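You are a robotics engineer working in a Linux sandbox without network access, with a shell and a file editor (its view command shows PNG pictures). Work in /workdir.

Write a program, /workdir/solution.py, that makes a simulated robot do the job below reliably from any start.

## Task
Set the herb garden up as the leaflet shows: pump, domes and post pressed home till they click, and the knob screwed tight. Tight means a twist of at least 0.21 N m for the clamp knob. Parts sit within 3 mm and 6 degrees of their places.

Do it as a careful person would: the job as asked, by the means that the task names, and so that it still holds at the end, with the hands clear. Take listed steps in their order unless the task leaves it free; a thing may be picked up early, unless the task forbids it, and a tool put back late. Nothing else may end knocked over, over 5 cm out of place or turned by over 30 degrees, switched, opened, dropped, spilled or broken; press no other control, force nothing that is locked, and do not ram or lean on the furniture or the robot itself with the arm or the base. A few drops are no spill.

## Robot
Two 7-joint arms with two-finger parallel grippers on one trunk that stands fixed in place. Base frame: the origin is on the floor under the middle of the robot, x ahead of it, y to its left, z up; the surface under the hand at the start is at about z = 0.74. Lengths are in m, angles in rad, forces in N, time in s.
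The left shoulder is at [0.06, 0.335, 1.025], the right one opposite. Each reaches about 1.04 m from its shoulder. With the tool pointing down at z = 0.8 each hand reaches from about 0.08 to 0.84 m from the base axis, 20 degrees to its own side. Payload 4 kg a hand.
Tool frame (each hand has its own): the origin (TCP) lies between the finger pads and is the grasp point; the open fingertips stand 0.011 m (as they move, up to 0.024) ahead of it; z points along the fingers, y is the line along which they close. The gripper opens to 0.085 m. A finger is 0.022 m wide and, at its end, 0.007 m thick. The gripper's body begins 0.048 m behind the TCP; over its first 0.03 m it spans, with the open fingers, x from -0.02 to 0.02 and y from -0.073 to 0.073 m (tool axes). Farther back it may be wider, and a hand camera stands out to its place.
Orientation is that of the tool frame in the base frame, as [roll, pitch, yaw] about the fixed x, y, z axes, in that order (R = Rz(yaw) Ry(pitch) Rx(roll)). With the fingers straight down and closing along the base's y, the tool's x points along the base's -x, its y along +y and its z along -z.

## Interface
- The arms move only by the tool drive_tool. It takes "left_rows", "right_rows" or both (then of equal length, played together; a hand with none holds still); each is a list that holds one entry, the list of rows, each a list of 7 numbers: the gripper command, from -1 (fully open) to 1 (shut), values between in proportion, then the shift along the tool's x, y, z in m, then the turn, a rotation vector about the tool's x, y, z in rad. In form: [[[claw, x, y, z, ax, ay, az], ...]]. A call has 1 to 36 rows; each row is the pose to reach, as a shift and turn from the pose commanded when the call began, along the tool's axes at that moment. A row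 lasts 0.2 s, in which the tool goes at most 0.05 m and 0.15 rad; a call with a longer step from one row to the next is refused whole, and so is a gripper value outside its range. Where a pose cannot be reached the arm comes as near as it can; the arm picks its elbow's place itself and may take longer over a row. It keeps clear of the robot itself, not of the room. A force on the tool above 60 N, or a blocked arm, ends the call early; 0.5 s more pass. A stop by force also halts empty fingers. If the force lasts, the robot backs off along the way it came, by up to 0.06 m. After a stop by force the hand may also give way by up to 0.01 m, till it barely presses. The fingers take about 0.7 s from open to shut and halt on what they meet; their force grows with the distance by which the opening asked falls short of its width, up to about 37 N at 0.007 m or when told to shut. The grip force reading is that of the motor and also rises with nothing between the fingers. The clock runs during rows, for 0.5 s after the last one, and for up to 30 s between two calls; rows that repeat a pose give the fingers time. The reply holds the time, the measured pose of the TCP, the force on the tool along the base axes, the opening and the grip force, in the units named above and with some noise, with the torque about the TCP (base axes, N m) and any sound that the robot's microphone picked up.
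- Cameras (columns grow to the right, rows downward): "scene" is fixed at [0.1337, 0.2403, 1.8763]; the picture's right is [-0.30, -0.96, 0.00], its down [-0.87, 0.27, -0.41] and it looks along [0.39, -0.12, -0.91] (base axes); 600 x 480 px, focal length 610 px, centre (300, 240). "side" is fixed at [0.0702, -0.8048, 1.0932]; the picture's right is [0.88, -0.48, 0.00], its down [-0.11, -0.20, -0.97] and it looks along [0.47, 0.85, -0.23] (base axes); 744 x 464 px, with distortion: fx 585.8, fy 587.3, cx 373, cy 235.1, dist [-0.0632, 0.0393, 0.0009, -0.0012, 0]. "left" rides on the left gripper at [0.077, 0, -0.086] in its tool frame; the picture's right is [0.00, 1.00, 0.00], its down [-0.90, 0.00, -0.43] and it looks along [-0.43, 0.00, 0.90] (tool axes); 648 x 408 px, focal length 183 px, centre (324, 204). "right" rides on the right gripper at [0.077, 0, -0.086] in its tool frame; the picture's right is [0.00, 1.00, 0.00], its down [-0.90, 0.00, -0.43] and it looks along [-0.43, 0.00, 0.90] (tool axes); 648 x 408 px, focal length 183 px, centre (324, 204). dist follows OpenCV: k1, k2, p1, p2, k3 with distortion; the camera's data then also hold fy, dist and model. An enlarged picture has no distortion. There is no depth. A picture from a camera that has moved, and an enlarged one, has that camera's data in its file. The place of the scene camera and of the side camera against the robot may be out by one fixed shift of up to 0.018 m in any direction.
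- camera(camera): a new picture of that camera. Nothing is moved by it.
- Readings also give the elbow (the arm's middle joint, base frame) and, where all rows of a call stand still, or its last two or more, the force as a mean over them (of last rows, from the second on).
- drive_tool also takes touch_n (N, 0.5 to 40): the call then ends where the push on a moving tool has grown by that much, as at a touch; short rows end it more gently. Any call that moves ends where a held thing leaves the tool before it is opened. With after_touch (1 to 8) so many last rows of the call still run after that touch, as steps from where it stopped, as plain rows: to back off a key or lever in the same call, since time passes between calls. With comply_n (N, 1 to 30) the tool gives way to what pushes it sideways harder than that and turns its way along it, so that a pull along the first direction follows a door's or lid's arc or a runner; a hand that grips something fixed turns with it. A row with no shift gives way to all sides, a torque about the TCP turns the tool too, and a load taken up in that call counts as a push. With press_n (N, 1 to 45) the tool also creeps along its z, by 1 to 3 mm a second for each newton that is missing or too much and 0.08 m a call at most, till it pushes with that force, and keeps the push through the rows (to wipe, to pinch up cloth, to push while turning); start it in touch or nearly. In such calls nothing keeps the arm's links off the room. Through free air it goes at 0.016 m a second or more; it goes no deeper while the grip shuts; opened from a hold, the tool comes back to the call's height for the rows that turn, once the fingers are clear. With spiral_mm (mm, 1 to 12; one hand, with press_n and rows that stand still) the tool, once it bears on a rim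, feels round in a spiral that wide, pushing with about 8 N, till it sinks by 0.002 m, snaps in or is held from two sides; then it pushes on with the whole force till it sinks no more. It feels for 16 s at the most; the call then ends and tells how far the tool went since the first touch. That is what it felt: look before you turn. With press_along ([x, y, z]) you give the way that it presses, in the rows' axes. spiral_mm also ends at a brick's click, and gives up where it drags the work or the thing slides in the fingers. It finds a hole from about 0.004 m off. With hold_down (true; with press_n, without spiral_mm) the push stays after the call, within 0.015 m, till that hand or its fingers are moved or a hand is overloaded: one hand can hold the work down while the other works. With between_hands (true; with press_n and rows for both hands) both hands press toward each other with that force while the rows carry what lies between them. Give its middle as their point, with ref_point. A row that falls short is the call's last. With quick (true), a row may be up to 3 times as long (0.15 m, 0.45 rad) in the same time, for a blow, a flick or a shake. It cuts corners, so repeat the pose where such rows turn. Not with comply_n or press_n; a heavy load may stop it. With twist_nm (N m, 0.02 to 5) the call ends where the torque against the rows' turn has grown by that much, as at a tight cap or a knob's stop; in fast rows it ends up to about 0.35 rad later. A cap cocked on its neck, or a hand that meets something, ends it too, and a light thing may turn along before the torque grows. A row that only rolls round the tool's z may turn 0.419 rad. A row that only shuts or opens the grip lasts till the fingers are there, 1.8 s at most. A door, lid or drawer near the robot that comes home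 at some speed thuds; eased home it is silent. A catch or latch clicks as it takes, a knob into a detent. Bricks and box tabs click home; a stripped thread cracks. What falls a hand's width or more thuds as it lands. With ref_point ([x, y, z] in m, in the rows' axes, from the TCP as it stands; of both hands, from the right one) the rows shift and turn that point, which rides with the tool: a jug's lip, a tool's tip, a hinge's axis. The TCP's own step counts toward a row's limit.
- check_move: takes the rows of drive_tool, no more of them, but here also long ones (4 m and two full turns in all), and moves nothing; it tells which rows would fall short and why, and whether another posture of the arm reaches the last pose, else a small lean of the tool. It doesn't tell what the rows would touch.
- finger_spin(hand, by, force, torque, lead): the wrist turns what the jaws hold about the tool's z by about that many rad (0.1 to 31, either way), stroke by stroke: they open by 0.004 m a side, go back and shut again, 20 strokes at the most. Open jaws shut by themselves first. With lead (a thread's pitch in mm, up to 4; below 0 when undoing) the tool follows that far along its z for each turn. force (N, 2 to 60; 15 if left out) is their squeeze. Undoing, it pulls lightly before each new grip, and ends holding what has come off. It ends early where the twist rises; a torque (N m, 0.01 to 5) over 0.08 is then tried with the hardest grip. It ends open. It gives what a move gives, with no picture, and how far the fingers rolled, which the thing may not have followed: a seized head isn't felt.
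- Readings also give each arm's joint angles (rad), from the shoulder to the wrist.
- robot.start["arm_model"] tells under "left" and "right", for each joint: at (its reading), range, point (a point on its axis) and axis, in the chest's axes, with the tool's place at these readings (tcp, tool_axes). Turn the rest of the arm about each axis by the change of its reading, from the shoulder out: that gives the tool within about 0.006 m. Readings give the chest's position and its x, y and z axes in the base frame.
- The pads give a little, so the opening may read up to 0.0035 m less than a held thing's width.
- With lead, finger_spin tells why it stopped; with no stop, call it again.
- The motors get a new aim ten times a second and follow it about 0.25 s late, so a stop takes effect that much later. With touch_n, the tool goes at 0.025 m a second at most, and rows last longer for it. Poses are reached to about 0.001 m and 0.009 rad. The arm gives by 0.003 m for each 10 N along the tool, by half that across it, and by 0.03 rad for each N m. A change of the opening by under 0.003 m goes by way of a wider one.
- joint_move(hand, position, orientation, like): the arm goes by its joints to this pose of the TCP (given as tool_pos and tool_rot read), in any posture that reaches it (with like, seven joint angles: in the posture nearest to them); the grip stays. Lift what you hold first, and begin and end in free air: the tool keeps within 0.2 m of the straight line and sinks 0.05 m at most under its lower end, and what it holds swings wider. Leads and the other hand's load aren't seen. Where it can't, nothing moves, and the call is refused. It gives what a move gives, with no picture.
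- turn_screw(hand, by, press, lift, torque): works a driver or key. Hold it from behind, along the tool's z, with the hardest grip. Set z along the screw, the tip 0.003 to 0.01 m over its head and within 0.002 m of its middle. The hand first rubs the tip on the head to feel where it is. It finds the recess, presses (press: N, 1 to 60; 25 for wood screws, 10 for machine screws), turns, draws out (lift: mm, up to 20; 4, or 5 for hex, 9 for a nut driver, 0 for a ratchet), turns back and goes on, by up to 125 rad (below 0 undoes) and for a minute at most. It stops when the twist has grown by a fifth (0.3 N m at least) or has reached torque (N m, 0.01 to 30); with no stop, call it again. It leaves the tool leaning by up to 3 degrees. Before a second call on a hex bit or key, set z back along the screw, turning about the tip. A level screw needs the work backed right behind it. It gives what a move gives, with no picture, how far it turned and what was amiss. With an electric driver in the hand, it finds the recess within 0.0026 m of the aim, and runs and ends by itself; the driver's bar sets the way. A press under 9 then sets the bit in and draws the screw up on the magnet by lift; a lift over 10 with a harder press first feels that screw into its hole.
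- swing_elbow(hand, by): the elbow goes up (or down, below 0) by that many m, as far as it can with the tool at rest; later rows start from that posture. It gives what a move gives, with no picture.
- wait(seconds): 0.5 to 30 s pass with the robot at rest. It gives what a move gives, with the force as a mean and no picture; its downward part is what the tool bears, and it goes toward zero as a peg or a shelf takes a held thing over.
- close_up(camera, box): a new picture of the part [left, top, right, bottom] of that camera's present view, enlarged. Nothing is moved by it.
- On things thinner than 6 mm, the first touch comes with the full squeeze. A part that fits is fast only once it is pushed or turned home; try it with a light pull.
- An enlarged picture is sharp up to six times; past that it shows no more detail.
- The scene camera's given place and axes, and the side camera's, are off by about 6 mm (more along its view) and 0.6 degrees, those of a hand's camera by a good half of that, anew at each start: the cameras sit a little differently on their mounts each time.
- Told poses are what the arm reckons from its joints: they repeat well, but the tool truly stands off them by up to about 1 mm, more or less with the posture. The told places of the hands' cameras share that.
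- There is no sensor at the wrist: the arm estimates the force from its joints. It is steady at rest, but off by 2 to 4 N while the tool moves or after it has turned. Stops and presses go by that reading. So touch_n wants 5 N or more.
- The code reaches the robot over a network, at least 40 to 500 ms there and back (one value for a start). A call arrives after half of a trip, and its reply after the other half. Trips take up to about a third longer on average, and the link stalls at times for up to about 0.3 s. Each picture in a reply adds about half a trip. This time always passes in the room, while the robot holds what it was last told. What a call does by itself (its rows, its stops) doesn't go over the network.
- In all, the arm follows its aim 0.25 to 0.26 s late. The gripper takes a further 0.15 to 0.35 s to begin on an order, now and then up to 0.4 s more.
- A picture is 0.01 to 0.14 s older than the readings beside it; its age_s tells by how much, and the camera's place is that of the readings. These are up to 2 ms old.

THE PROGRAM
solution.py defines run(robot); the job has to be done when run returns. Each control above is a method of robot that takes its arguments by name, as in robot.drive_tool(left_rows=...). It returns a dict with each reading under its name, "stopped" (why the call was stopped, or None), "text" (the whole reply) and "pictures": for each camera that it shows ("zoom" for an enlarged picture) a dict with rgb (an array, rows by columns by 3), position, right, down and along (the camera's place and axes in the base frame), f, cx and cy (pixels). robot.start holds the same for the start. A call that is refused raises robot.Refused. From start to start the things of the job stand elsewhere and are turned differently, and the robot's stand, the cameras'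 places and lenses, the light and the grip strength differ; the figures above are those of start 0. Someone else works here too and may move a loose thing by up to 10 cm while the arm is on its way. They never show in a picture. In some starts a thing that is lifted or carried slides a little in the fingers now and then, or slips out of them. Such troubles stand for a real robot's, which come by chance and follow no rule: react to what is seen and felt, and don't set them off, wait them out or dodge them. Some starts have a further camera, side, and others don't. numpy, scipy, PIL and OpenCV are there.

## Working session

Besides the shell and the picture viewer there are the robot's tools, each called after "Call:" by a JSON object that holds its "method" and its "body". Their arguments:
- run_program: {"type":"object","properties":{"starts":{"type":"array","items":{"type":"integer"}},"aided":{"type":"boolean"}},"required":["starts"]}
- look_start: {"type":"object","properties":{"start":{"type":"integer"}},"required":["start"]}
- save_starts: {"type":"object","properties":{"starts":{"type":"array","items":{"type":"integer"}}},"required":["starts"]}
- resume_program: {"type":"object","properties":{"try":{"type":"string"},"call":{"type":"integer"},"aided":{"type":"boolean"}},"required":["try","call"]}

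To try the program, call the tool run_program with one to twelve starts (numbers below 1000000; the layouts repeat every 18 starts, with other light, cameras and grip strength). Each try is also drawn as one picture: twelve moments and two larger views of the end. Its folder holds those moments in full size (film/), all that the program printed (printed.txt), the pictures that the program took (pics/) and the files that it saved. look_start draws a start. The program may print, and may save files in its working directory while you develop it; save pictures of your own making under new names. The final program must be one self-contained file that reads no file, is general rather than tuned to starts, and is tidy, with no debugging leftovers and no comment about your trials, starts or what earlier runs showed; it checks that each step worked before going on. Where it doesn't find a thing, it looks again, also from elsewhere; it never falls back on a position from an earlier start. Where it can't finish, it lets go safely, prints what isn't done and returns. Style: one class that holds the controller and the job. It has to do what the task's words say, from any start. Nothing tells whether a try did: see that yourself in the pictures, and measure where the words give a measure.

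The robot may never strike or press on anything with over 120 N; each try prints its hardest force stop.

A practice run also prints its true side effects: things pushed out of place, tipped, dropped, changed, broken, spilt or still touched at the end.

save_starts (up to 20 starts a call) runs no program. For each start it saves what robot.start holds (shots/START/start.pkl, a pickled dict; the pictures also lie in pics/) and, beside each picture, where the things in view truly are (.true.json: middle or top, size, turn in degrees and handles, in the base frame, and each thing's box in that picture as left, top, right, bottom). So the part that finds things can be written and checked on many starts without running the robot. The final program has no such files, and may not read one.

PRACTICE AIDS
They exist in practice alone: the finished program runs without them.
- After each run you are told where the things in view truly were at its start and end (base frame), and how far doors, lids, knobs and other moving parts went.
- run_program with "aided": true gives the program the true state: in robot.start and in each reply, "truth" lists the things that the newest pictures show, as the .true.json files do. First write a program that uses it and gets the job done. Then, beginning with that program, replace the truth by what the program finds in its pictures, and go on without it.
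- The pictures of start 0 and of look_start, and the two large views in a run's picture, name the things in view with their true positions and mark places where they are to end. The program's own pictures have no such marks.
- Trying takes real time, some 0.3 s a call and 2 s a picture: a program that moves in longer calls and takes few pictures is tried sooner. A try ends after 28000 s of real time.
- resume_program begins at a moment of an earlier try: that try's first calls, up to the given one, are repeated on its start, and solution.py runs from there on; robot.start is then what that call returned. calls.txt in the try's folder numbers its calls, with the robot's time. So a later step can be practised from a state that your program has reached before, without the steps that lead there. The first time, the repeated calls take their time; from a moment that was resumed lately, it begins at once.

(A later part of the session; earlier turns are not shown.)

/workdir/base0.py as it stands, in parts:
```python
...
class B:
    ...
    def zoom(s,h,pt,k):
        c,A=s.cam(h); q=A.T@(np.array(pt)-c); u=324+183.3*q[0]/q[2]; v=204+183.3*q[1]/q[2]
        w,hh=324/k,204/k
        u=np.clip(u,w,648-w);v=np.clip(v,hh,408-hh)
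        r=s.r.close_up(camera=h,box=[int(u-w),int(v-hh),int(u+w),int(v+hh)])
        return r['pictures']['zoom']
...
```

View /workdir/v/a.png

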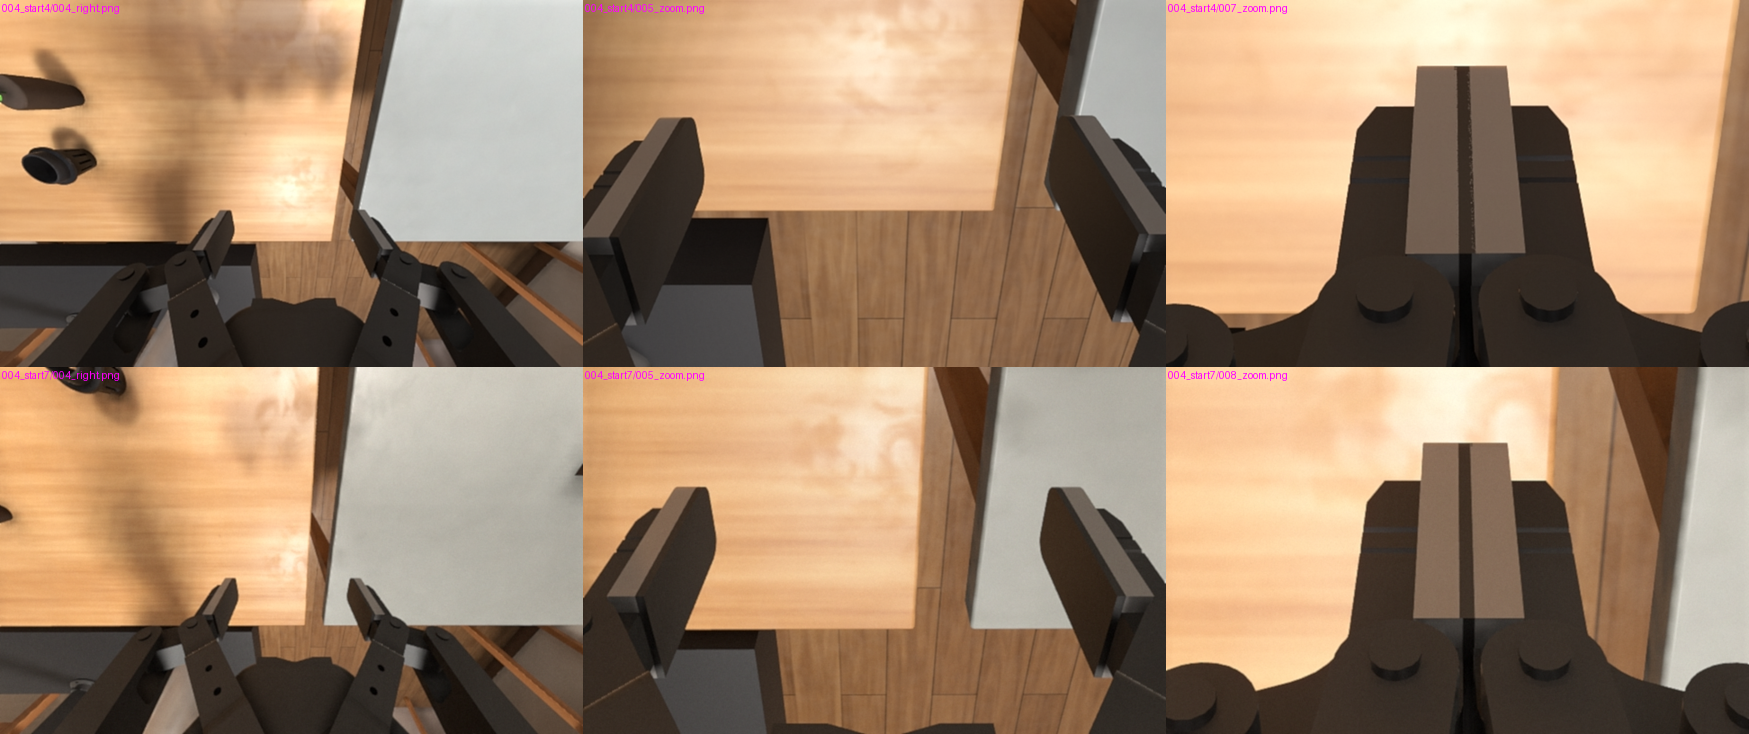

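```bash
cd /workdir; mkdir -p src; cat > src/10_geometry.py <<'E'


# ---------------------------------------------------------------- geometry

def pose(position=(0, 0, 0), turn=(0, 0, 0)):
    """A 4 x 4 pose from a position and a rotation vector."""
    result = np.eye(4)
    result[:3, :3] = Rotation.from_rotvec(turn).as_matrix()
    result[:3, 3] = position
    return result


def upright(position, yaw=0.0):
    return pose(position, (0, 0, yaw))


def shifted(frame, shift):
    """The frame moved along the base axes."""
    return pose(shift) @ frame


def raised(frame, height):
    return shifted(frame, (0, 0, height))


def carry(frame, points):
    return np.asarray(points) @ frame[:3, :3].T + frame[:3, 3]


def turn_of(frame):
    return Rotation.from_matrix(frame[:3, :3]).as_rotvec()


def yaw_of(frame):
    """The heading of a frame whose y axis is about level."""
    return np.arctan2(-frame[0, 1], frame[1, 1])


def lean_of(frame):
    return np.arccos(np.clip(frame[2, 2], -1, 1))


def wrap(angle):
    return (angle + np.pi) % (2 * np.pi) - np.pi


def tool_pose(position, heading, tilt=0.0):
    """Fingers down, closing level, camera toward the heading; tilt swings the fingers that way."""
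    return upright(position, heading) @ pose(turn=(np.pi, 0, 0)) @ pose(turn=(0, tilt, 0))


def ring(radius, z, x=0.0, count=24):
    angles = np.arange(count) * 2 * np.pi / count
    return np.c_[x + radius * np.cos(angles), radius * np.sin(angles), np.full(count, z)] * MM


def rectangle(half_x, half_y, z, x=0.0, y=0.0):
    corners = ((-1, -1), (1, -1), (1, 1), (-1, 1))
    return np.array([(x + a * half_x, y + b * half_y, z) for a, b in corners]) * MM


def lathe(*profile):
    return np.vstack([ring(radius, z) for radius, z in profile])


def box(half_x, half_y, low, high, x=0.0, y=0.0, fillet=0.0):
    """The corner points of a box; a fillet rounds all of its edges."""
    core = np.vstack([rectangle(half_x - fillet, half_y - fillet, z, x, y)
                      for z in (low + fillet, high - fillet)])
    if not fillet:
        return core
    ball = np.vstack([ring(fillet * np.cos(a), fillet * np.sin(a), count=12)
                      for a in np.radians(np.arange(-90, 91, 30))])
    return (core[:, None] + ball).reshape(-1, 3)


def shape(solids, loops=(), spacing=2.0):
    """A body of convex solids, with extra outlines on its upper faces, sampled along its edges."""
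    edges, faces = [], []
    for points in solids:
        hull = ConvexHull(points)
        faces.append(np.unique(hull.equations.round(6), axis=0))
        for i, neighbours in enumerate(hull.neighbors):
            for k, j in enumerate(neighbours):
                first, second = hull.equations[i, :3], hull.equations[j, :3]
                if i < j and first @ second < 0.9999:
                    edges.append((*points[np.delete(hull.simplices[i], k)], first, second,
                                  first @ second < 0.75))
    for loop in loops:
        edges += [(a, b, UP, UP, True) for a, b in zip(loop, np.roll(loop, -1, axis=0))]
    samples = []
    for a, b, first, second, sharp in edges:
        length = norm(b - a)
        count = int(length / (spacing * MM) + 0.6)
        samples += [(*(a + (b - a) * (k + 0.5) / count), *((b - a) / length), *first, *second, sharp)
                    for k in range(count)]
    samples = np.array(samples)
    return Record(corners=np.vstack(solids), faces=faces, points=samples[:, :3], tangents=samples[:, 3:6],
                  sides=(samples[:, 6:9], samples[:, 9:12]), sharp=samples[:, 12] > 0)


def hidden(body, frame, points, eye):
    """Which of the points the body covers, as seen from the eye."""
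    back = inv(frame)
    points = carry(back, points)
    rays = carry(back, eye) - points
    covered = np.zeros(len(points), bool)
    for faces in body.faces:
        height = points @ faces[:, :3].T + faces[:, 3] + 0.15 * MM
        rate = rays @ faces[:, :3].T + 1e-12
        crossing = -height / rate
        enter = np.where(rate < 0, crossing, 0).max(axis=1)
        leave = np.where(rate > 0, crossing, 1).min(axis=1)
        covered |= enter < leave
    return covered


def distance_to(body, frame, points):
    """A lower bound on each point's distance from the body; below zero inside it."""
    points = carry(inv(frame), points)
    return np.min([(points @ faces[:, :3].T + faces[:, 3]).max(axis=1) for faces in body.faces], axis=0)
E
cat > src/00_head.py <<'E'
"""Sets up the herb garden: pump, deck, baskets, plugs, domes, post, hood and clamp knob."""
from functools import lru_cache
from itertools import product
from types import SimpleNamespace as Record

import cv2
import numpy as np
from numpy.linalg import inv, norm
from scipy import ndimage
from scipy.spatial import ConvexHull
from scipy.spatial.transform import Rotation

MM = 0.001
UP = np.array([0.0, 0.0, 1.0])
TABLE = 0.74
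E
cat > src/30_vision.py <<'E'


# ---------------------------------------------------------------- pictures

def make_view(picture, mount=np.eye(4)):
    """A picture with its camera's pose (x right, y down, z along), corrected by the mount."""
    frame = np.eye(4)
    axes = np.array([picture["right"], picture["down"], picture["along"]]).T
    frame[:3, :3] = Rotation.from_matrix(axes).as_matrix()
    frame[:3, 3] = picture["position"]
    frame = frame @ mount
    rgb = cv2.GaussianBlur(np.asarray(picture["rgb"], np.float32), (0, 0), 0.8)
    return Record(frame=frame, eye=frame[:3, 3], f=picture["f"], rgb=rgb, tones=tones_of(rgb), covers=[],
                  centre=np.array([picture["cx"], picture["cy"]]) - 0.5)


def tones_of(rgb):
    """Brightness and two colour differences, on a scale that makes little of shadows."""
    red, green, blue = np.moveaxis(np.log(rgb + 40), -1, 0)
    return np.stack([(red + green + blue) / 3, 2 * (red - green), 2 * (green - blue)], axis=-1)


def project(view, points):
    local = (np.asarray(points) - view.eye) @ view.frame[:3, :3]
    return view.centre + view.f * local[..., :2] / np.maximum(local[..., 2:], 1e-3)


def in_picture(view, pixels, margin=2):
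    size = np.array(view.rgb.shape[1::-1])
    return np.all((pixels >= margin) & (pixels <= size - 1 - margin), axis=-1)


def sample(image, pixels):
    pixels = np.clip(pixels, -1e4, 1e4).astype(np.float32)
    return cv2.remap(image, pixels[..., 0], pixels[..., 1], cv2.INTER_LINEAR, borderMode=cv2.BORDER_REPLICATE)


def visible_edges(view, body, frame):
    """The points and tangents, in the body's axes, of its edges that the view should show."""
    to_eye = carry(inv(frame), view.eye) - body.points
    first, second = (np.sum(side * to_eye, axis=1) > 0 for side in body.sides)
    index = np.flatnonzero((first != second) | (body.sharp & first))
    index = index[in_picture(view, project(view, carry(frame, body.points[index])))]
    for other, place in [(body, frame)] + view.covers:
        index = index[~hidden(other, place, carry(frame, body.points[index]), view.eye)]
    return body.points[index], body.tangents[index]


def edge_profiles(view, body, frame, pivot, reach):
    """Edge strength across each visible edge point, and how six small moves of the pivot shift it.

    Offsets count in PROFILE steps to either side, which together span the reach at the body.
    """
    points, tangents = visible_edges(view, body, frame)
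    if not len(points):
        return np.zeros((0, 2 * PROFILE + 1)), np.zeros((0, 6))
    world = carry(frame, points)
    pixels = project(view, world)
    along = project(view, carry(frame, points + 1e-4 * tangents)) - pixels
    along /= norm(along, axis=1, keepdims=True) + 1e-12
    across = along[:, ::-1] * (1, -1)
    step = reach / PROFILE * view.f / np.median((world - view.eye) @ view.frame[:3, 2])
    rates = np.empty((len(points), 6))
    for k, nudge in enumerate(np.eye(6) * 1e-5):
        moved = carry(pivot @ pose(nudge[:3], nudge[3:]) @ inv(pivot), world)
        rates[:, k] = np.sum((project(view, moved) - pixels) * across, axis=1) / (1e-5 * step)
    lines = pixels[:, None] + across[:, None] * (np.arange(-PROFILE, PROFILE + 1) * step)[:, None]
    colours = np.mean([sample(view.rgb, lines + along[:, None] * k) for k in (-3, -1.5, 0, 1.5, 3)], axis=0)
    blur = max(0.7 / step, 0.8)
    level = ndimage.gaussian_filter1d(colours, 4 * blur, axis=1, mode="nearest")
    slope = ndimage.gaussian_filter1d(colours, blur, axis=1, order=1, mode="nearest")
    jump = slope * 2.5 * np.hypot(blur, 1.1 / step)
    return norm(tones_of(level + 0.01 * jump) - tones_of(level), axis=-1) * 100, rates


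def ridges(strength):
    """Marks each profile's peaks with a weight that levels off for strong edges."""
    peak = strength >= ndimage.maximum_filter1d(strength, 3, axis=1)
    peak[:, [0, -1]] = False
    return peak * strength ** 2 / (strength ** 2 + FAINT_EDGE ** 2) * (0.75 + 0.25 * np.tanh(2 * strength))


def search_move(strength, rates, spread):
    """The small move, within about the spread, that lays most edge points on edges."""
    random = np.random.default_rng(0)
    marks, rows = ridges(strength), np.arange(len(rates))
    moves = np.vstack([np.zeros(6), random.uniform(-1, 1, (1500, 6)) * spread])
    for width, scatter in ((3.5, 0.2), (2.2, 0.1), (1.5, 0.04), (1.2, 0.0)):
        kernel = -0.5 * (np.arange(-9, 10)[None] / width) ** 2
        field = np.exp(ndimage.grey_dilation(np.log(marks + 1e-6), structure=kernel))
        offsets = np.clip(np.rint(moves @ rates.T).astype(int) + PROFILE, 0, 2 * PROFILE)
        scores = field[rows, offsets].mean(axis=1) - 0.01 * np.sum((moves / (spread + 1e-9)) ** 2, axis=1)
        best = moves[np.argsort(-scores)[:25]]
        moves = np.vstack([best, np.repeat(best, 24, axis=0) + random.normal(size=(600, 6)) * spread * scatter])
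    return best[0]


def nearest_edges(strength, expected, width):
    """For each profile, the place and the weight of the best edge near the expected offset."""
    offsets, rows = np.arange(-PROFILE, PROFILE + 1), np.arange(len(strength))
    merit = ridges(strength) * np.exp(-0.5 * ((offsets - expected[:, None]) / width) ** 2)
    index = np.clip(merit.argmax(axis=1), 1, 2 * PROFILE - 1)
    before, at, after = (strength[rows, index + k] for k in (-1, 0, 1))
    fraction = np.clip(0.5 * (before - after) / (before - 2 * at + after - 1e-9), -0.5, 0.5)
    return offsets[index] + fraction, merit[rows, index]


def fit(views, body, frame, spread, pivot=None, tolerance=0.5 * MM):
    """Lays the body's edges on those of the views; gives its pose and the share of edges found.

    The spread bounds the search: three shifts and three turns in the pivot's axes.
    """
    spread = np.array(spread, float)
    pivot = frame if pivot is None else pivot
    arms = np.abs(carry(inv(pivot) @ frame, body.corners)).max(axis=0)
    extent = spread[:3].max() + max(spread[3 + k] * np.delete(arms, k).max() for k in range(3))
    scale = 1.0
    while True:
        reach = max(1.2 * extent * scale, 8 * tolerance)
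        found = [edge_profiles(view, body, frame, pivot, reach) for view in views]
        strength, rates = (np.vstack(part) for part in zip(*found))
        if len(rates) < 8:
            return frame, 0.0
        move = search_move(strength, rates, spread * scale)
        width = max(tolerance / reach * PROFILE, 1.5)
        for _ in range(5):
            offsets, weights = nearest_edges(strength, rates @ move, width)
            scaled = rates * spread / width
            move = spread * np.linalg.solve((scaled.T * weights) @ scaled + 4 * np.eye(6),
                                            (scaled.T * weights) @ offsets / width)
        change = pivot @ pose(move[:3], move[3:]) @ inv(pivot)
        frame, pivot = change @ frame, change @ pivot
        if reach <= 8 * tolerance:
            return frame, float(weights.mean())
        scale *= 0.3
E
cat >> src/00_head.py <<'E'
PROFILE = 40                # samples to each side of an edge
FAINT_EDGE = 0.05           # the change of tone that counts as half an edge
E
cat > dev.py <<'E'
import glob,json,os,sys
from PIL import Image
for _f in sorted(glob.glob('/workdir/src/*.py')): exec(compile(open(_f).read(),_f,'exec'))
np.set_printoptions(precision=4,suppress=True,linewidth=170)
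CAMF=np.eye(4); CAMF[:3,3]=[0.0768,0,-0.0865]; CAMF[:3,:3]=Rotation.from_matrix(np.array([[0,1,0],[-0.90283,0,-0.43],[-0.43,0,0.90283]]).T).as_matrix()
def pic(f):
    p=json.load(open(f[:-4]+'.json')); p['rgb']=np.array(Image.open(f).convert('RGB')); return p
def draw(view,items,k=2,crop=False,gamma=1):
    im=cv2.resize((255*(view.rgb/255)**gamma).astype(np.uint8),None,fx=k,fy=k,interpolation=cv2.INTER_CUBIC); A=[]
    for (body,fr),c in zip(items,[(255,0,0),(0,255,255),(255,255,0),(255,0,255)]*9):
        P,_=visible_edges(view,body,fr)
        for u in (project(view,carry(fr,P))+0.5)*k-0.5: cv2.circle(im,(int(u[0]*16),int(u[1]*16)),12,c,-1,cv2.LINE_AA,4); A.append(u)
    if crop and A:
        lo=np.maximum(np.min(A,0)-30,0).astype(int); hi=(np.max(A,0)+30).astype(int); im=im[lo[1]:hi[1],lo[0]:hi[0]]
    return im
def sheet(ims,out,cols=3,size=(640,400),labels=None):
    rows=(len(ims)+cols-1)//cols; M=np.zeros((rows*size[1],cols*size[0],3),np.uint8)
    for i,im in enumerate(ims):
        s=min(size[0]/im.shape[1],size[1]/im.shape[0]); im=cv2.resize(im,(int(im.shape[1]*s),int(im.shape[0]*s)),interpolation=cv2.INTER_AREA if s<1 else cv2.INTER_CUBIC)
        y,x=(i//cols)*size[1],(i%cols)*size[0]; M[y:y+im.shape[0],x:x+im.shape[1]]=im
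        if labels: cv2.putText(M,str(labels[i]),(x+3,y+14),0,0.5,(255,0,255),1,cv2.LINE_AA)
    Image.fromarray(M).save(out)
def backp(view,uv,fr=np.eye(4),axis=2,val=0):
    "pixel -> point (mm) on plane axis=val (mm) of frame fr"
    e=carry(inv(fr),view.eye); d=fr[:3,:3].T@view.frame[:3,:3]@np.r_[(np.array(uv)-view.centre)/view.f,1]
    return ((e+d*(val*MM-e[axis])/d[axis])/MM).round(2)
E
cat > tools/calib_deck.py <<'E'
import sys; sys.path.insert(0,'/workdir')
from dev import *
def calib(files,D0,deck,verbose=True):
    P=[pic(f) for f in files]; M=np.eye(4); D=D0.copy()
    for it in range(4):
        A=[];b=[];W=[]
        for p in P:
            v=make_view(p,M)
            F,sc=fit([v],deck,D,np.array([.01,.01,.01,.02,.02,.03])*(1 if it==0 else .3))
            if it==3 and verbose: E=inv(D)@F; print('  ',(E[:3,3]*1000).round(2),np.degrees(turn_of(E)).round(2),round(sc,2))
            pts,_=visible_edges(v,deck,F); A.append((p,pts[::4],project(v,carry(F,pts[::4])),make_view(p)))
        from scipy.optimize import least_squares
        def res(x):
            r=[]
            for p,pts,uv,v0 in A:
                fr=v0.frame@pose(x[:3],x[3:6]); v=Record(frame=fr,eye=fr[:3,3],f=v0.f,centre=v0.centre)
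                r.append((project(v,carry(D0@pose(x[6:9],(0,0,x[9])),pts))-uv).ravel())
            return np.concatenate(r)
        s=least_squares(res,np.zeros(10),loss='soft_l1',x_scale=1e-3); x=s.x
        M=pose(x[:3],x[3:6]); D=D0@pose(x[6:9],(0,0,x[9]))
    print('mount',(x[:3]*1000).round(2),np.degrees(x[3:6]).round(2),'deck',(x[6:9]*1000).round(2),np.degrees(x[9]).round(2),'rms',np.sqrt(np.mean(s.fun**2)).round(2))
    return M,D
if __name__=='__main__':
  deck=shape([box(119,42,0,12)],[ring(21,12,x) for x in(-72,0,72)],3)
  for s,D0,n in [(4,upright([.494,.424,.74],np.radians(83)),8),(7,upright([.428,.459,.74],np.radians(33)),7),(8,upright([.408,.422,.74],np.radians(-83)),7)]:
    fs=sorted(glob.glob(f'runs/004_start{s}/pics/*zoom.png'))[2:2+n]
    M,D=calib(fs,D0,deck); np.save(f'v/mount{s}.npy',M)
    if s==4: sheet([draw(make_view(pic(f),M),[(deck,D)],crop=True) for f in fs[:4]],'v/a.png',2,(800,500))
E
time python3 tools/calib_deck.py
```

```text
   [-0.03  0.16  0.33] [ 0.15 -0.04 -0.03] 0.6
   [ 0.56 -0.2   0.29] [ 0.08  0.11 -0.06] 0.68
   [ 0.05 -0.05  0.15] [-0.08  0.08 -0.01] 0.57
   [-0.1  -0.09  0.25] [-0.12 -0.04 -0.03] 0.69
   [-0.13 -0.29 -0.43] [-0.41 -0.11 -0.02] 0.65
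   [-0.05  0.18  0.01] [ 0.06 -0.24  0.08] 0.67
   [ 0.21 -0.09 -0.26] [0.02 0.16 0.05] 0.67
   [ 0.17  0.63 -0.78] [ 0.23 -0.3  -0.17] 0.71
mount [-1.08 -3.6  -6.39] [-0.08 -0.11 -0.2 ] deck [0.15 0.44 0.16] -0.12 rms 0.34
   [-0.1   0.26  0.02] [-0.04 -0.04  0.04] 0.65
   [ 0.23 -0.37 -0.2 ] [-0.27  0.07  0.  ] 0.59
   [-0.11  0.05 -0.06] [ 0.04 -0.06  0.04] 0.56
   [ 0.17  0.04 -0.  ] [ 0.26 -0.06 -0.01] 0.56
   [-0.55 -0.05  0.19] [-0.   -0.05  0.04] 0.69
   [0.06 0.08 0.15] [-0.09  0.05 -0.05] 0.61
   [ 0.08 -0.1   0.15] [-0.12  0.01 -0.02] 0.67
mount [-1.96  4.55  1.01] [ 0.3  -0.21 -0.45] deck [-0.03  0.61  0.16] -0.06 rms 0.36
   [ 0.09 -0.22  0.03] [-0.07 -0.1   0.  ] 0.57
   [-0.26  0.11 -0.08] [ 0.08 -0.01 -0.01] 0.65
   [ 0.01  0.34 -0.37] [ 0.54 -0.01  0.01] 0.62
   [-0.15  0.13 -0.09] [-0.01 -0.1  -0.01] 0.68
   [ 0.21 -0.08  0.13] [ 0.05 -0.13 -0.07] 0.56
   [-0.18  0.04  0.09] [-0.02 -0.02  0.04] 0.66
   [ 0.1  -0.03  0.02] [0.02 0.24 0.06] 0.65
mount [-0.58 -1.65  0.18] [-0.11 -0.5   0.3 ] deck [-0.1   0.56 -0.92] -0.6 rms 0.3
real	0m15.223s
user	0m27.389s
sys	0m0.616s
```

View /workdir/v/a.png

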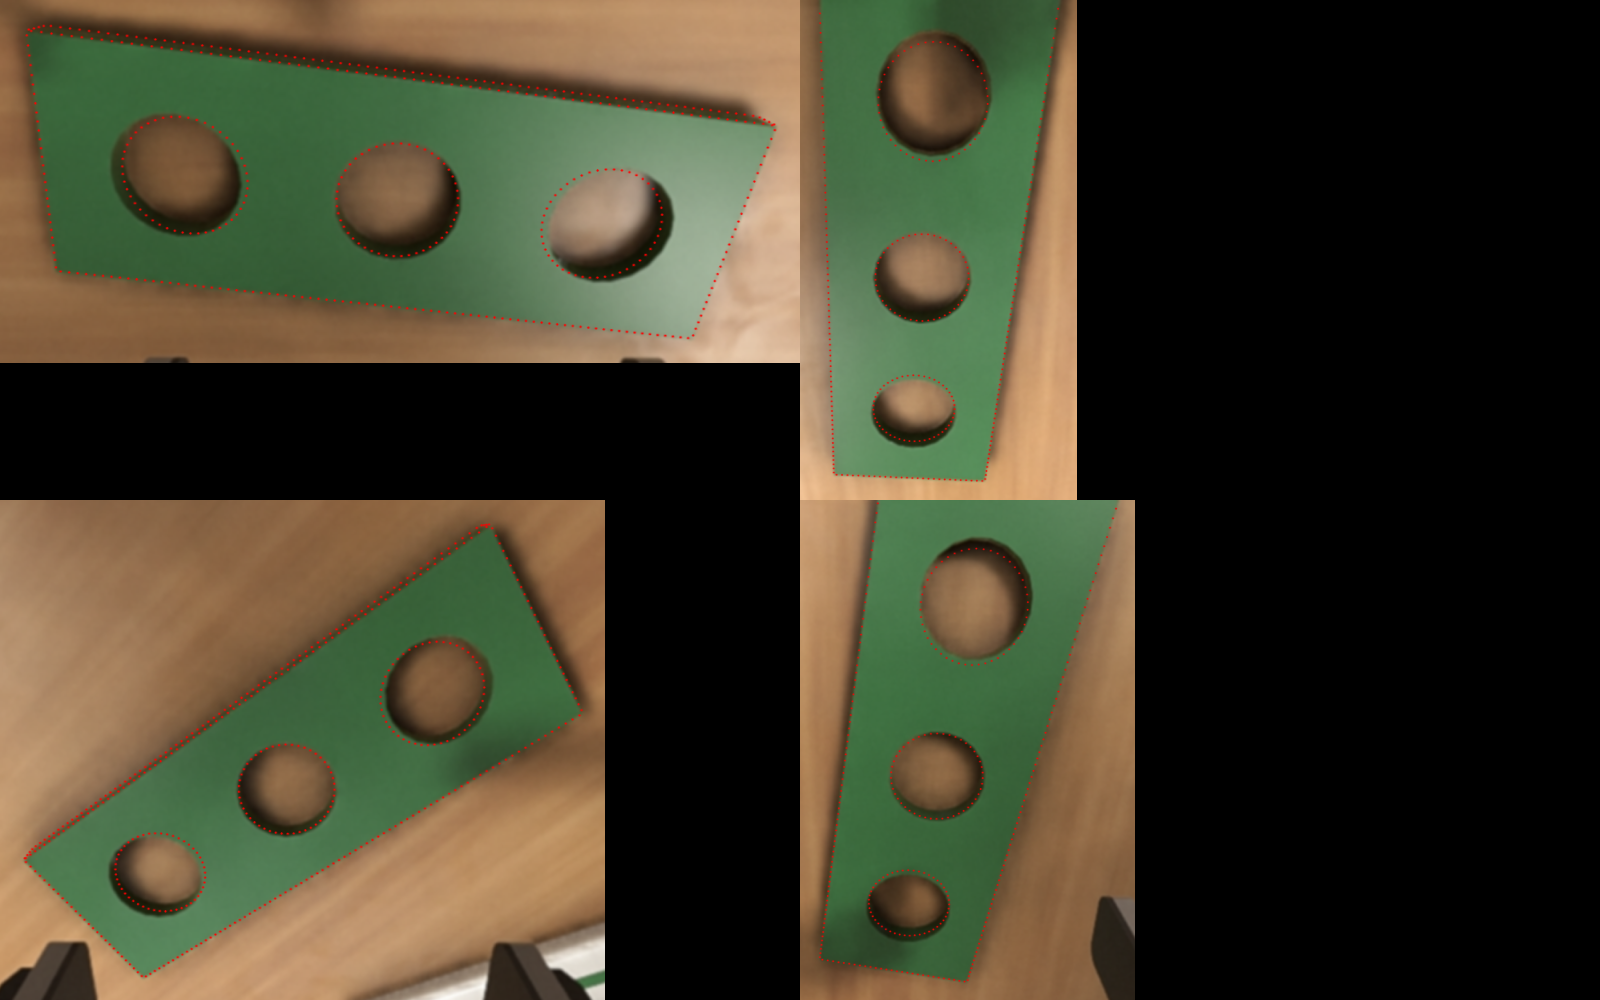

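```bash
cd /workdir; export OMP_NUM_THREADS=1 OPENBLAS_NUM_THREADS=1; sed -i 's/ring(21,12,x) for x in(-72,0,72)/ring(21.3,12,x) for x in(-76,0,76)/' tools/calib_deck.py; sed -i '1i import os; os.environ["OPENBLAS_NUM_THREADS"]="1"; os.environ["OMP_NUM_THREADS"]="1"' dev.py; python3 tools/calib_deck.py | grep mount
cat >> dev.py <<'E'
def rect(view,fr,a0,a1,b0,b1,val,axis=2,ppm=8,grid=5,stretch=True):
    "rectified picture of a plane of frame fr with mm ticks"
    a=np.arange(a0,a1,1/ppm); b=np.arange(b1,b0,-1/ppm); A,B=np.meshgrid(a,b); L=[A,B]; L.insert(axis,np.full_like(A,val))
    im=sample(view.rgb,project(view,carry(fr,np.stack(L,-1)*MM)))
    if stretch: lo,hi=np.percentile(im,[1,99]); im=np.clip((im-lo)/(hi-lo),0,1)**stretch*255
    im=np.ascontiguousarray(im.astype(np.uint8))
    for x in range(int(np.ceil(a0/grid))*grid,int(a1),grid):
        u=int(round((x-a0)*ppm)); cv2.putText(im,str(x),(u-8,im.shape[0]-4),0,0.35,(255,0,255),1,cv2.LINE_AA)
        for y in range(int(np.ceil(b0/grid))*grid,int(b1),grid):
            v=int(round((b1-y)*ppm)); cv2.drawMarker(im,(u,v),(255,0,0),0,3); cv2.putText(im,str(y),(0,v+4),0,0.35,(255,0,255),1)
    return im
def peaks(view,fr,p0,p1,thr=0.02,w=2):
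    "edge positions (mm) along a line in frame fr"
    p0=np.array(p0,float);p1=np.array(p1,float); n=int(norm(p1-p0)*10); ax=np.argmax(abs(p1-p0))
    P=p0+(p1-p0)*np.linspace(0,1,n+1)[:,None]; uv=project(view,carry(fr,P*MM)); d=uv[-1]-uv[0]; ppm=norm(d)/n; d/=norm(d)
    c=np.mean([sample(view.rgb,(uv+k*d[::-1]*(1,-1))[None]) for k in range(-w,w+1)],0)[0]; s=max(0.7/ppm,1)
    lv=ndimage.gaussian_filter1d(c,4*s,axis=0); g=ndimage.gaussian_filter1d(c,s,axis=0,order=1)*2.5*np.hypot(s,1.1/ppm)
    m=norm(tones_of(lv+.01*g)-tones_of(lv),axis=-1)*100
    return ' '.join('%.1f(%.2f)'%(P[i,ax],m[i]) for i in range(2,n-1) if m[i]>thr and m[i]==m[max(0,i-4):i+5].max())
E
cat > /tmp/m.py <<'E'
import sys; sys.path.insert(0,'/workdir')
from dev import *
M=np.load('v/mount4.npy'); V=lambda n,r='003':make_view(pic(f'runs/{r}_start4/pics/{n:03d}_zoom.png'),M)
T=upright([.721,.081,.74],np.radians(-83))@pose([0,-.019,0])
tank=shape([box(125,47,0,80,fillet=2),box(19,19,0,80,0,66)],[rectangle(120,42.5,80)])
T,s=fit([V(5),V(8)],tank,T,[.003,.003,0,0,0,.02]); print(T[:3,3],np.degrees(yaw_of(T)),s)
H=upright([.695,.447,.74],np.radians(-109))
o=V(34,'004'); c=V(36,'004'); tool=make_view(pic('runs/004_start4/pics/034_zoom.png')).frame@inv(CAMF);tool2=make_view(pic('runs/004_start4/pics/036_zoom.png')).frame@inv(CAMF)
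print(tool[:3,3])
for n in (5,8):
  print('y',peaks(V(n),T,[40,-55,80],[40,55,80])); print('x',peaks(V(n),T,[-130,0,80],[-105,0,80]),'|',peaks(V(n),T,[105,0,80],[130,0,80]))
for n in (5,8,9):
  print('sock x',peaks(V(n),T,[-25,66,80],[25,66,80])); print('sock y',peaks(V(n),T,[0,40,80],[0,90,80]))
for n in (6,8):
  print('cr x',peaks(V(n),T,[-70,-14,12],[-10,-14,12],.08)); print('cr y',peaks(V(n),T,[-50,-40,12],[-50,10,12],.08))
print('hood',peaks(V(18),H,[60,-60,20],[60,10,20],.05),'|',peaks(V(18),H,[-120,-29,20],[120,-29,20],.05))
print(peaks(V(19),H,[-25,37,20],[25,37,20],.05),'|',peaks(V(19),H,[0,10,20],[0,60,20],.05))
sheet([rect(V(6),T,-70,-5,-40,10,12),rect(V(9),T,-30,30,40,90,80),rect(V(5),T,-135,-75,5,55,80),rect(V(19),H,-30,30,10,60,20),
 rect(o,tool,20,80,-35,15,11,0,stretch=.6),rect(c,tool2,-30,30,-20,30,11,0,stretch=.6)],'v/a.png',3,(520,400))
import pickle
for s in range(0,18,4):
    S=pickle.load(open(f'shots/{s}/start.pkl','rb'))
    for h in('left','right'):
        t=np.eye(4);t[:3,3]=S[h+'_tool_pos'];t[:3,:3]=Rotation.from_euler('xyz',S[h+'_tool_rot']).as_matrix()
        E=inv(t)@make_view(S['pictures'][h]).frame; print(E[:3,3],E[:3,2],end=' ')
    print()
E
python3 /tmp/m.py
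```

```text
mount [-1.47 -4.14 -6.8 ] [-0.19 -0.01 -0.36] deck [0.1  0.4  0.27] 0.06 rms 0.24
mount [-1.72  4.26  0.63] [ 0.23 -0.28 -0.35] deck [-0.07  0.6   0.34] -0.18 rms 0.29
mount [-0.75 -2.06 -0.34] [-0.21 -0.43  0.09] deck [ 0.02  0.55 -0.66] -0.38 rms 0.38
[0.7034 0.0778 0.74  ] -83.0964100371172 0.41218501202160585
[0.4497 0.6496 0.8999]
y -54.5(0.23) -52.5(0.28) -47.0(0.24) -43.8(0.11) -42.6(0.14) -32.2(0.24) -11.8(0.04) -10.4(0.05) -0.5(0.03) 1.2(0.04) 7.0(0.03) 8.9(0.02) 12.7(0.03) 14.2(0.03) 16.0(0.21) 17.3(0.27) 20.9(0.06) 44.1(0.18) 48.3(0.26) 53.3(0.03)
x -128.7(0.04) -125.4(0.53) -121.2(0.09) -118.1(0.12) -116.1(0.06) -113.8(0.06) -112.4(0.13) -111.2(0.15) -105.6(0.03) | 106.7(0.37) 110.7(0.30) 114.5(0.16) 120.2(0.22) 121.2(0.23) 124.4(0.46)
y -54.4(0.02) -53.0(0.03) -51.2(0.03) -49.7(0.06) -47.3(0.19) -44.5(0.24) -40.8(0.04) -27.7(0.06) -25.3(0.06) -22.8(0.10) -15.3(0.18) -6.8(0.29) -5.3(0.28) -4.2(0.07) -3.1(0.25) 0.9(0.07) 12.7(0.02) 40.9(0.03) 43.5(0.23) 47.5(0.43) 52.5(0.03)
x -125.5(0.62) -122.0(0.10) -121.1(0.10) -118.0(0.03) -115.6(0.06) -113.9(0.06) -112.4(0.09) -111.2(0.08) -109.4(0.06) -107.8(0.06) -106.2(0.27) | 107.6(0.29) 111.0(0.15) 115.3(0.03) 119.5(0.24) 120.7(0.23) 123.8(0.47)
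sock x -24.4(0.02) -21.6(0.30) -18.9(0.79) -12.7(0.31) -11.2(0.46) -7.0(0.03) -5.5(0.03) -3.1(0.02) -1.2(0.25) 1.5(0.10) 5.7(0.42) 9.1(0.32) 11.6(0.39) 17.9(0.50) 23.1(0.04)
sock y 44.0(0.20) 47.7(0.26) 49.1(0.31) 55.4(1.02) 58.0(0.13) 59.9(0.17) 63.7(0.07) 66.6(0.28) 69.1(0.08) 75.7(0.39) 79.4(0.24) 85.6(0.44) 88.8(0.02)
sock x -21.9(0.02) -19.4(0.73) -13.4(0.31) -11.4(0.60) -9.3(0.08) -7.3(0.05) -3.9(0.06) -2.5(0.04) 0.8(0.10) 3.6(0.13) 7.7(0.72) 11.3(0.39) 17.3(0.35) 20.2(0.03) 22.9(0.04)
sock y 40.9(0.05) 43.5(0.22) 47.3(0.60) 49.1(0.50) 51.4(0.03) 54.9(0.84) 57.3(0.06) 59.1(0.05) 61.0(0.02) 63.3(0.03) 65.2(0.02) 67.8(0.02) 73.7(0.17) 79.5(0.43) 85.6(0.41)
sock x -22.7(0.02) -19.2(0.73) -13.4(0.31) -11.4(0.44) -4.7(0.02) 0.4(0.03) 1.5(0.03) 3.3(0.03) 4.9(0.03) 5.4(0.03) 6.1(0.03) 6.9(0.02) 7.9(0.42) 9.1(0.04) 11.5(0.31) 17.3(0.53) 18.3(0.02) 19.4(0.02) 20.2(0.02) 22.0(0.03) 22.8(0.03) 24.1(0.04)
sock y 42.1(0.03) 44.1(0.12) 44.8(0.07) 45.7(0.24) 46.5(0.19) 47.7(0.57) 49.1(0.46) 55.0(0.70) 57.9(0.02) 58.9(0.03) 60.4(0.03) 61.3(0.04) 62.1(0.02) 62.8(0.03) 71.6(0.02) 74.2(0.18) 76.3(0.02) 79.9(0.39) 85.7(0.42)
cr x -59.3(0.11) -57.8(0.26) -57.1(0.19) -55.1(0.38) -54.2(0.38) -45.0(0.46) -32.9(0.11) -31.1(0.40) -30.3(0.24) -21.6(0.43) -20.8(0.43) -18.1(0.34)
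cr y -38.6(0.15) -34.8(0.12) -34.2(0.12) -32.8(0.23) -17.8(0.20) -14.9(0.36) -12.3(0.38)
cr x -58.4(0.58) -56.1(0.10) -54.6(0.16) -45.5(0.56) -31.6(0.55) -22.5(0.15) -21.2(0.14) -18.9(0.71)
cr y -25.2(0.19) -22.8(0.09) -18.2(0.99) -15.2(0.36) -12.7(0.62)
hood -52.9(0.06) -50.7(0.64) -33.3(0.99) -25.7(0.95) -8.3(0.67) -5.3(0.14) | -108.9(0.16) -105.7(0.81) -97.6(1.01) 99.1(0.98) 107.3(0.69)
-15.9(0.97) -6.3(0.49) -4.8(0.46) 1.5(0.07) 3.3(0.05) 6.7(1.24) 16.4(0.72) | 29.7(1.15) 36.7(0.39) 39.9(0.20) 42.9(0.42) 44.6(0.06) 52.2(0.56) 53.7(0.06)
[ 0.0768  0.     -0.0865] [-0.4302 -0.0002  0.9027] [ 0.0765  0.0002 -0.0865] [-0.4303 -0.0003  0.9027] 
[ 0.0767 -0.0002 -0.0871] [-0.4302 -0.0004  0.9027] [ 0.0772  0.0002 -0.0868] [-0.4296  0.0015  0.903 ] 
[ 0.0768  0.0001 -0.0863] [-0.4308  0.0006  0.9024] [ 0.0772  0.0006 -0.0869] [-0.43   -0.0007  0.9028] 
[ 0.0768  0.0001 -0.0862] [-0.4302  0.0008  0.9027] [ 0.0769 -0.0004 -0.0867] [-0.4295  0.0008  0.9031] 
[ 0.077  -0.0003 -0.0862] [-0.4307  0.001   0.9025] [ 0.0767 -0.0008 -0.0866] [-0.4309  0.002   0.9024] 
```

View /workdir/v/a.png

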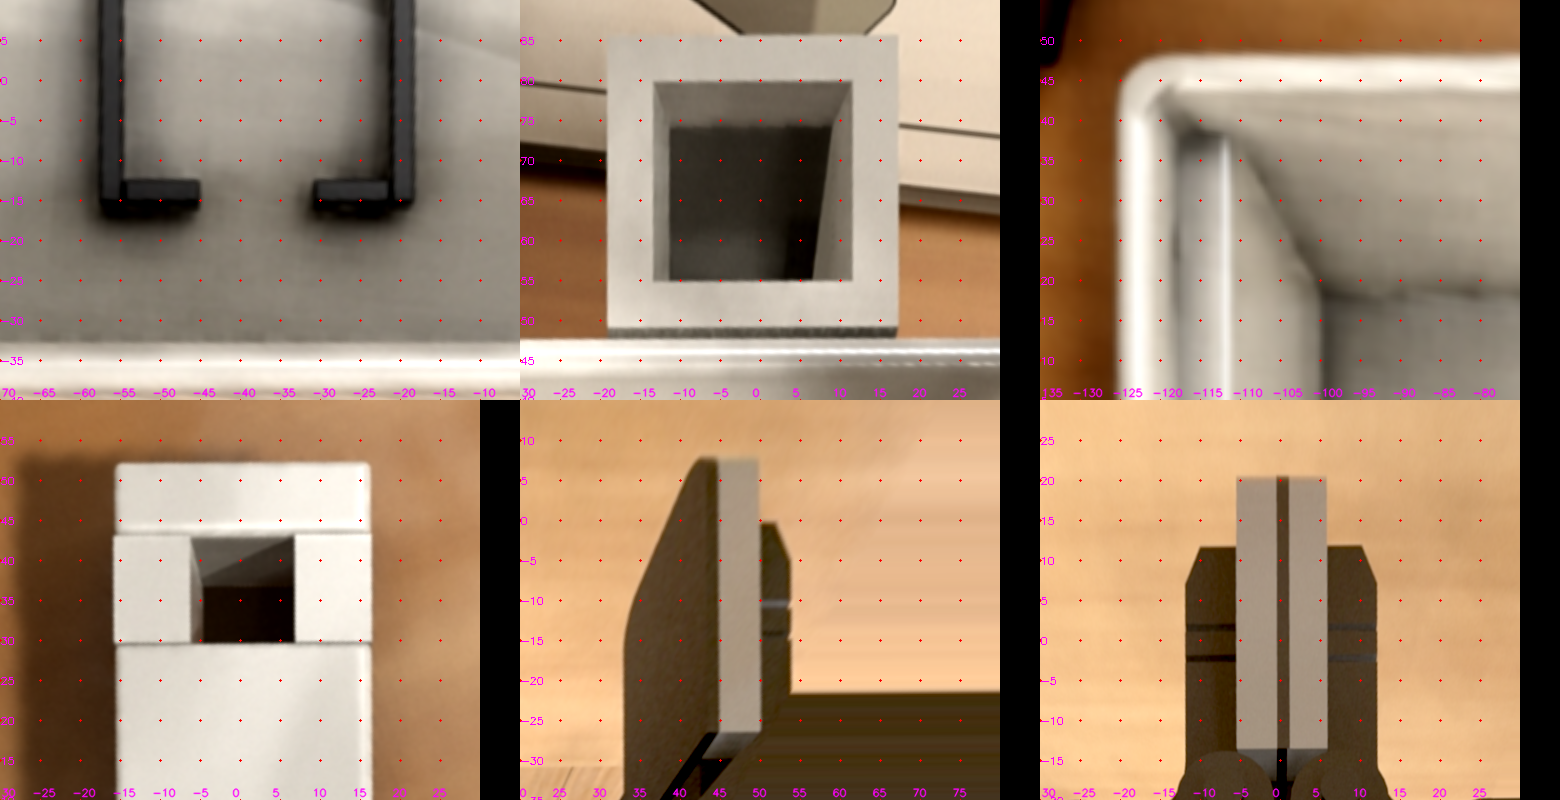

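```bash
cd /workdir; cat > /tmp/m.py <<'E'
import sys; sys.path.insert(0,'/workdir')
from dev import *
M=np.load('v/mount4.npy'); V=lambda n,r='003',M=M:make_view(pic(f'runs/{r}_start4/pics/{n:03d}_zoom.png'),M)
o=V(34,'004'); c=V(36,'004'); tool=V(34,'004',np.eye(4)).frame@inv(CAMF);tool2=V(36,'004',np.eye(4)).frame@inv(CAMF)
for z in (4,-24):
  print(peaks(o,tool,[11,-53,z],[11,-40,z],.1),'|',peaks(o,tool,[11,40,z],[11,53,z],.1))
for y in (-47,47): print(peaks(o,tool,[11,y,-32],[11,y,12],.1))
for z in (17,-11): print(peaks(c,tool2,[11,-14,z],[11,14,z],.1))
for y in (-3,3.5): print(peaks(c,tool2,[11,y,-20],[11,y,25],.1))
S={'basket':(55,[.571,-.081],shape([lathe((15,0),(20,36)),lathe((27,36),(27,39)),lathe((21.5,39),(21.5,50))])),
'dome':(57,[.444,.128],shape([lathe((25.5,0),(25.5,28),(22,37),(10,40))])),
'plug':(58,[.721,-.219],shape([lathe((12,0),(16.5,30),(16.5,56),(14,58))])),
'knob':(59,[.535,.215],shape([lathe((15.5,0),(15.5,17),(13,20))])),
'pump':(60,[.526,.118,94],shape([box(16,13,0,20),lathe((4,20),(4,30))])),
'post':(52,[.802,.273,-96],shape([box(10,10,6,178),box(6,6,178,196),lathe((2.5,196),(2.5,209))]))}
ims=[]
for k,(n,p,b) in S.items():
    v=V(n,M=np.eye(4)); F=upright([*p[:2],.74],np.radians(p[2] if len(p)>2 else 0)); d=F[:3,3]-v.eye; a=np.arctan2(d[1],d[0])-np.pi/2
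    F,s=fit([v],b,F,[.025,0,.025,0,0,0],pivot=upright(F[:3,3],a),tolerance=.001); G=upright(F[:3,3],a); print(k,F[:3,3]-[*p[:2],.74],s)
    z=155 if k=='post' else -5
    ims.append(rect(v,G,-33,33,z,z+70,0,1,ppm=8,stretch=.6))
sheet(ims,'v/a.png',3,(528,560))
E
python3 /tmp/m.py
```

```text
-49.2(0.38) -44.2(0.41) -42.7(0.19) -40.2(0.65) | 40.2(0.64) 44.7(0.42) 49.8(0.25)
-49.4(0.42) -44.2(0.42) | 44.9(0.45) 50.0(0.42)
-29.1(0.14) -27.0(0.41) 7.0(0.25)
-26.5(0.44) 7.8(0.18)
-5.5(0.42) -0.5(0.54) 1.1(0.55) 5.8(0.37)
-11.9(0.90) -5.5(0.66) -0.4(0.57) 1.1(0.55) 5.9(0.65) 12.1(0.87)
-15.3(0.21) -13.5(0.50) 20.4(0.23)
-15.2(0.12) -13.5(0.54) 20.5(0.22)
basket [-0.0099  0.0048  0.0138] 0.7171788784929858
dome [-0.0086  0.0026  0.0134] 0.5158307335864517
plug [-0.0104  0.0077  0.0122] 0.9189617014027273
knob [-0.009   0.0031  0.0152] 0.7487274328315885
pump [ 0.0122 -0.0045  0.0179] 0.3239858908920469
post [-0.009   0.0048  0.0108] 0.7224834455376584
```

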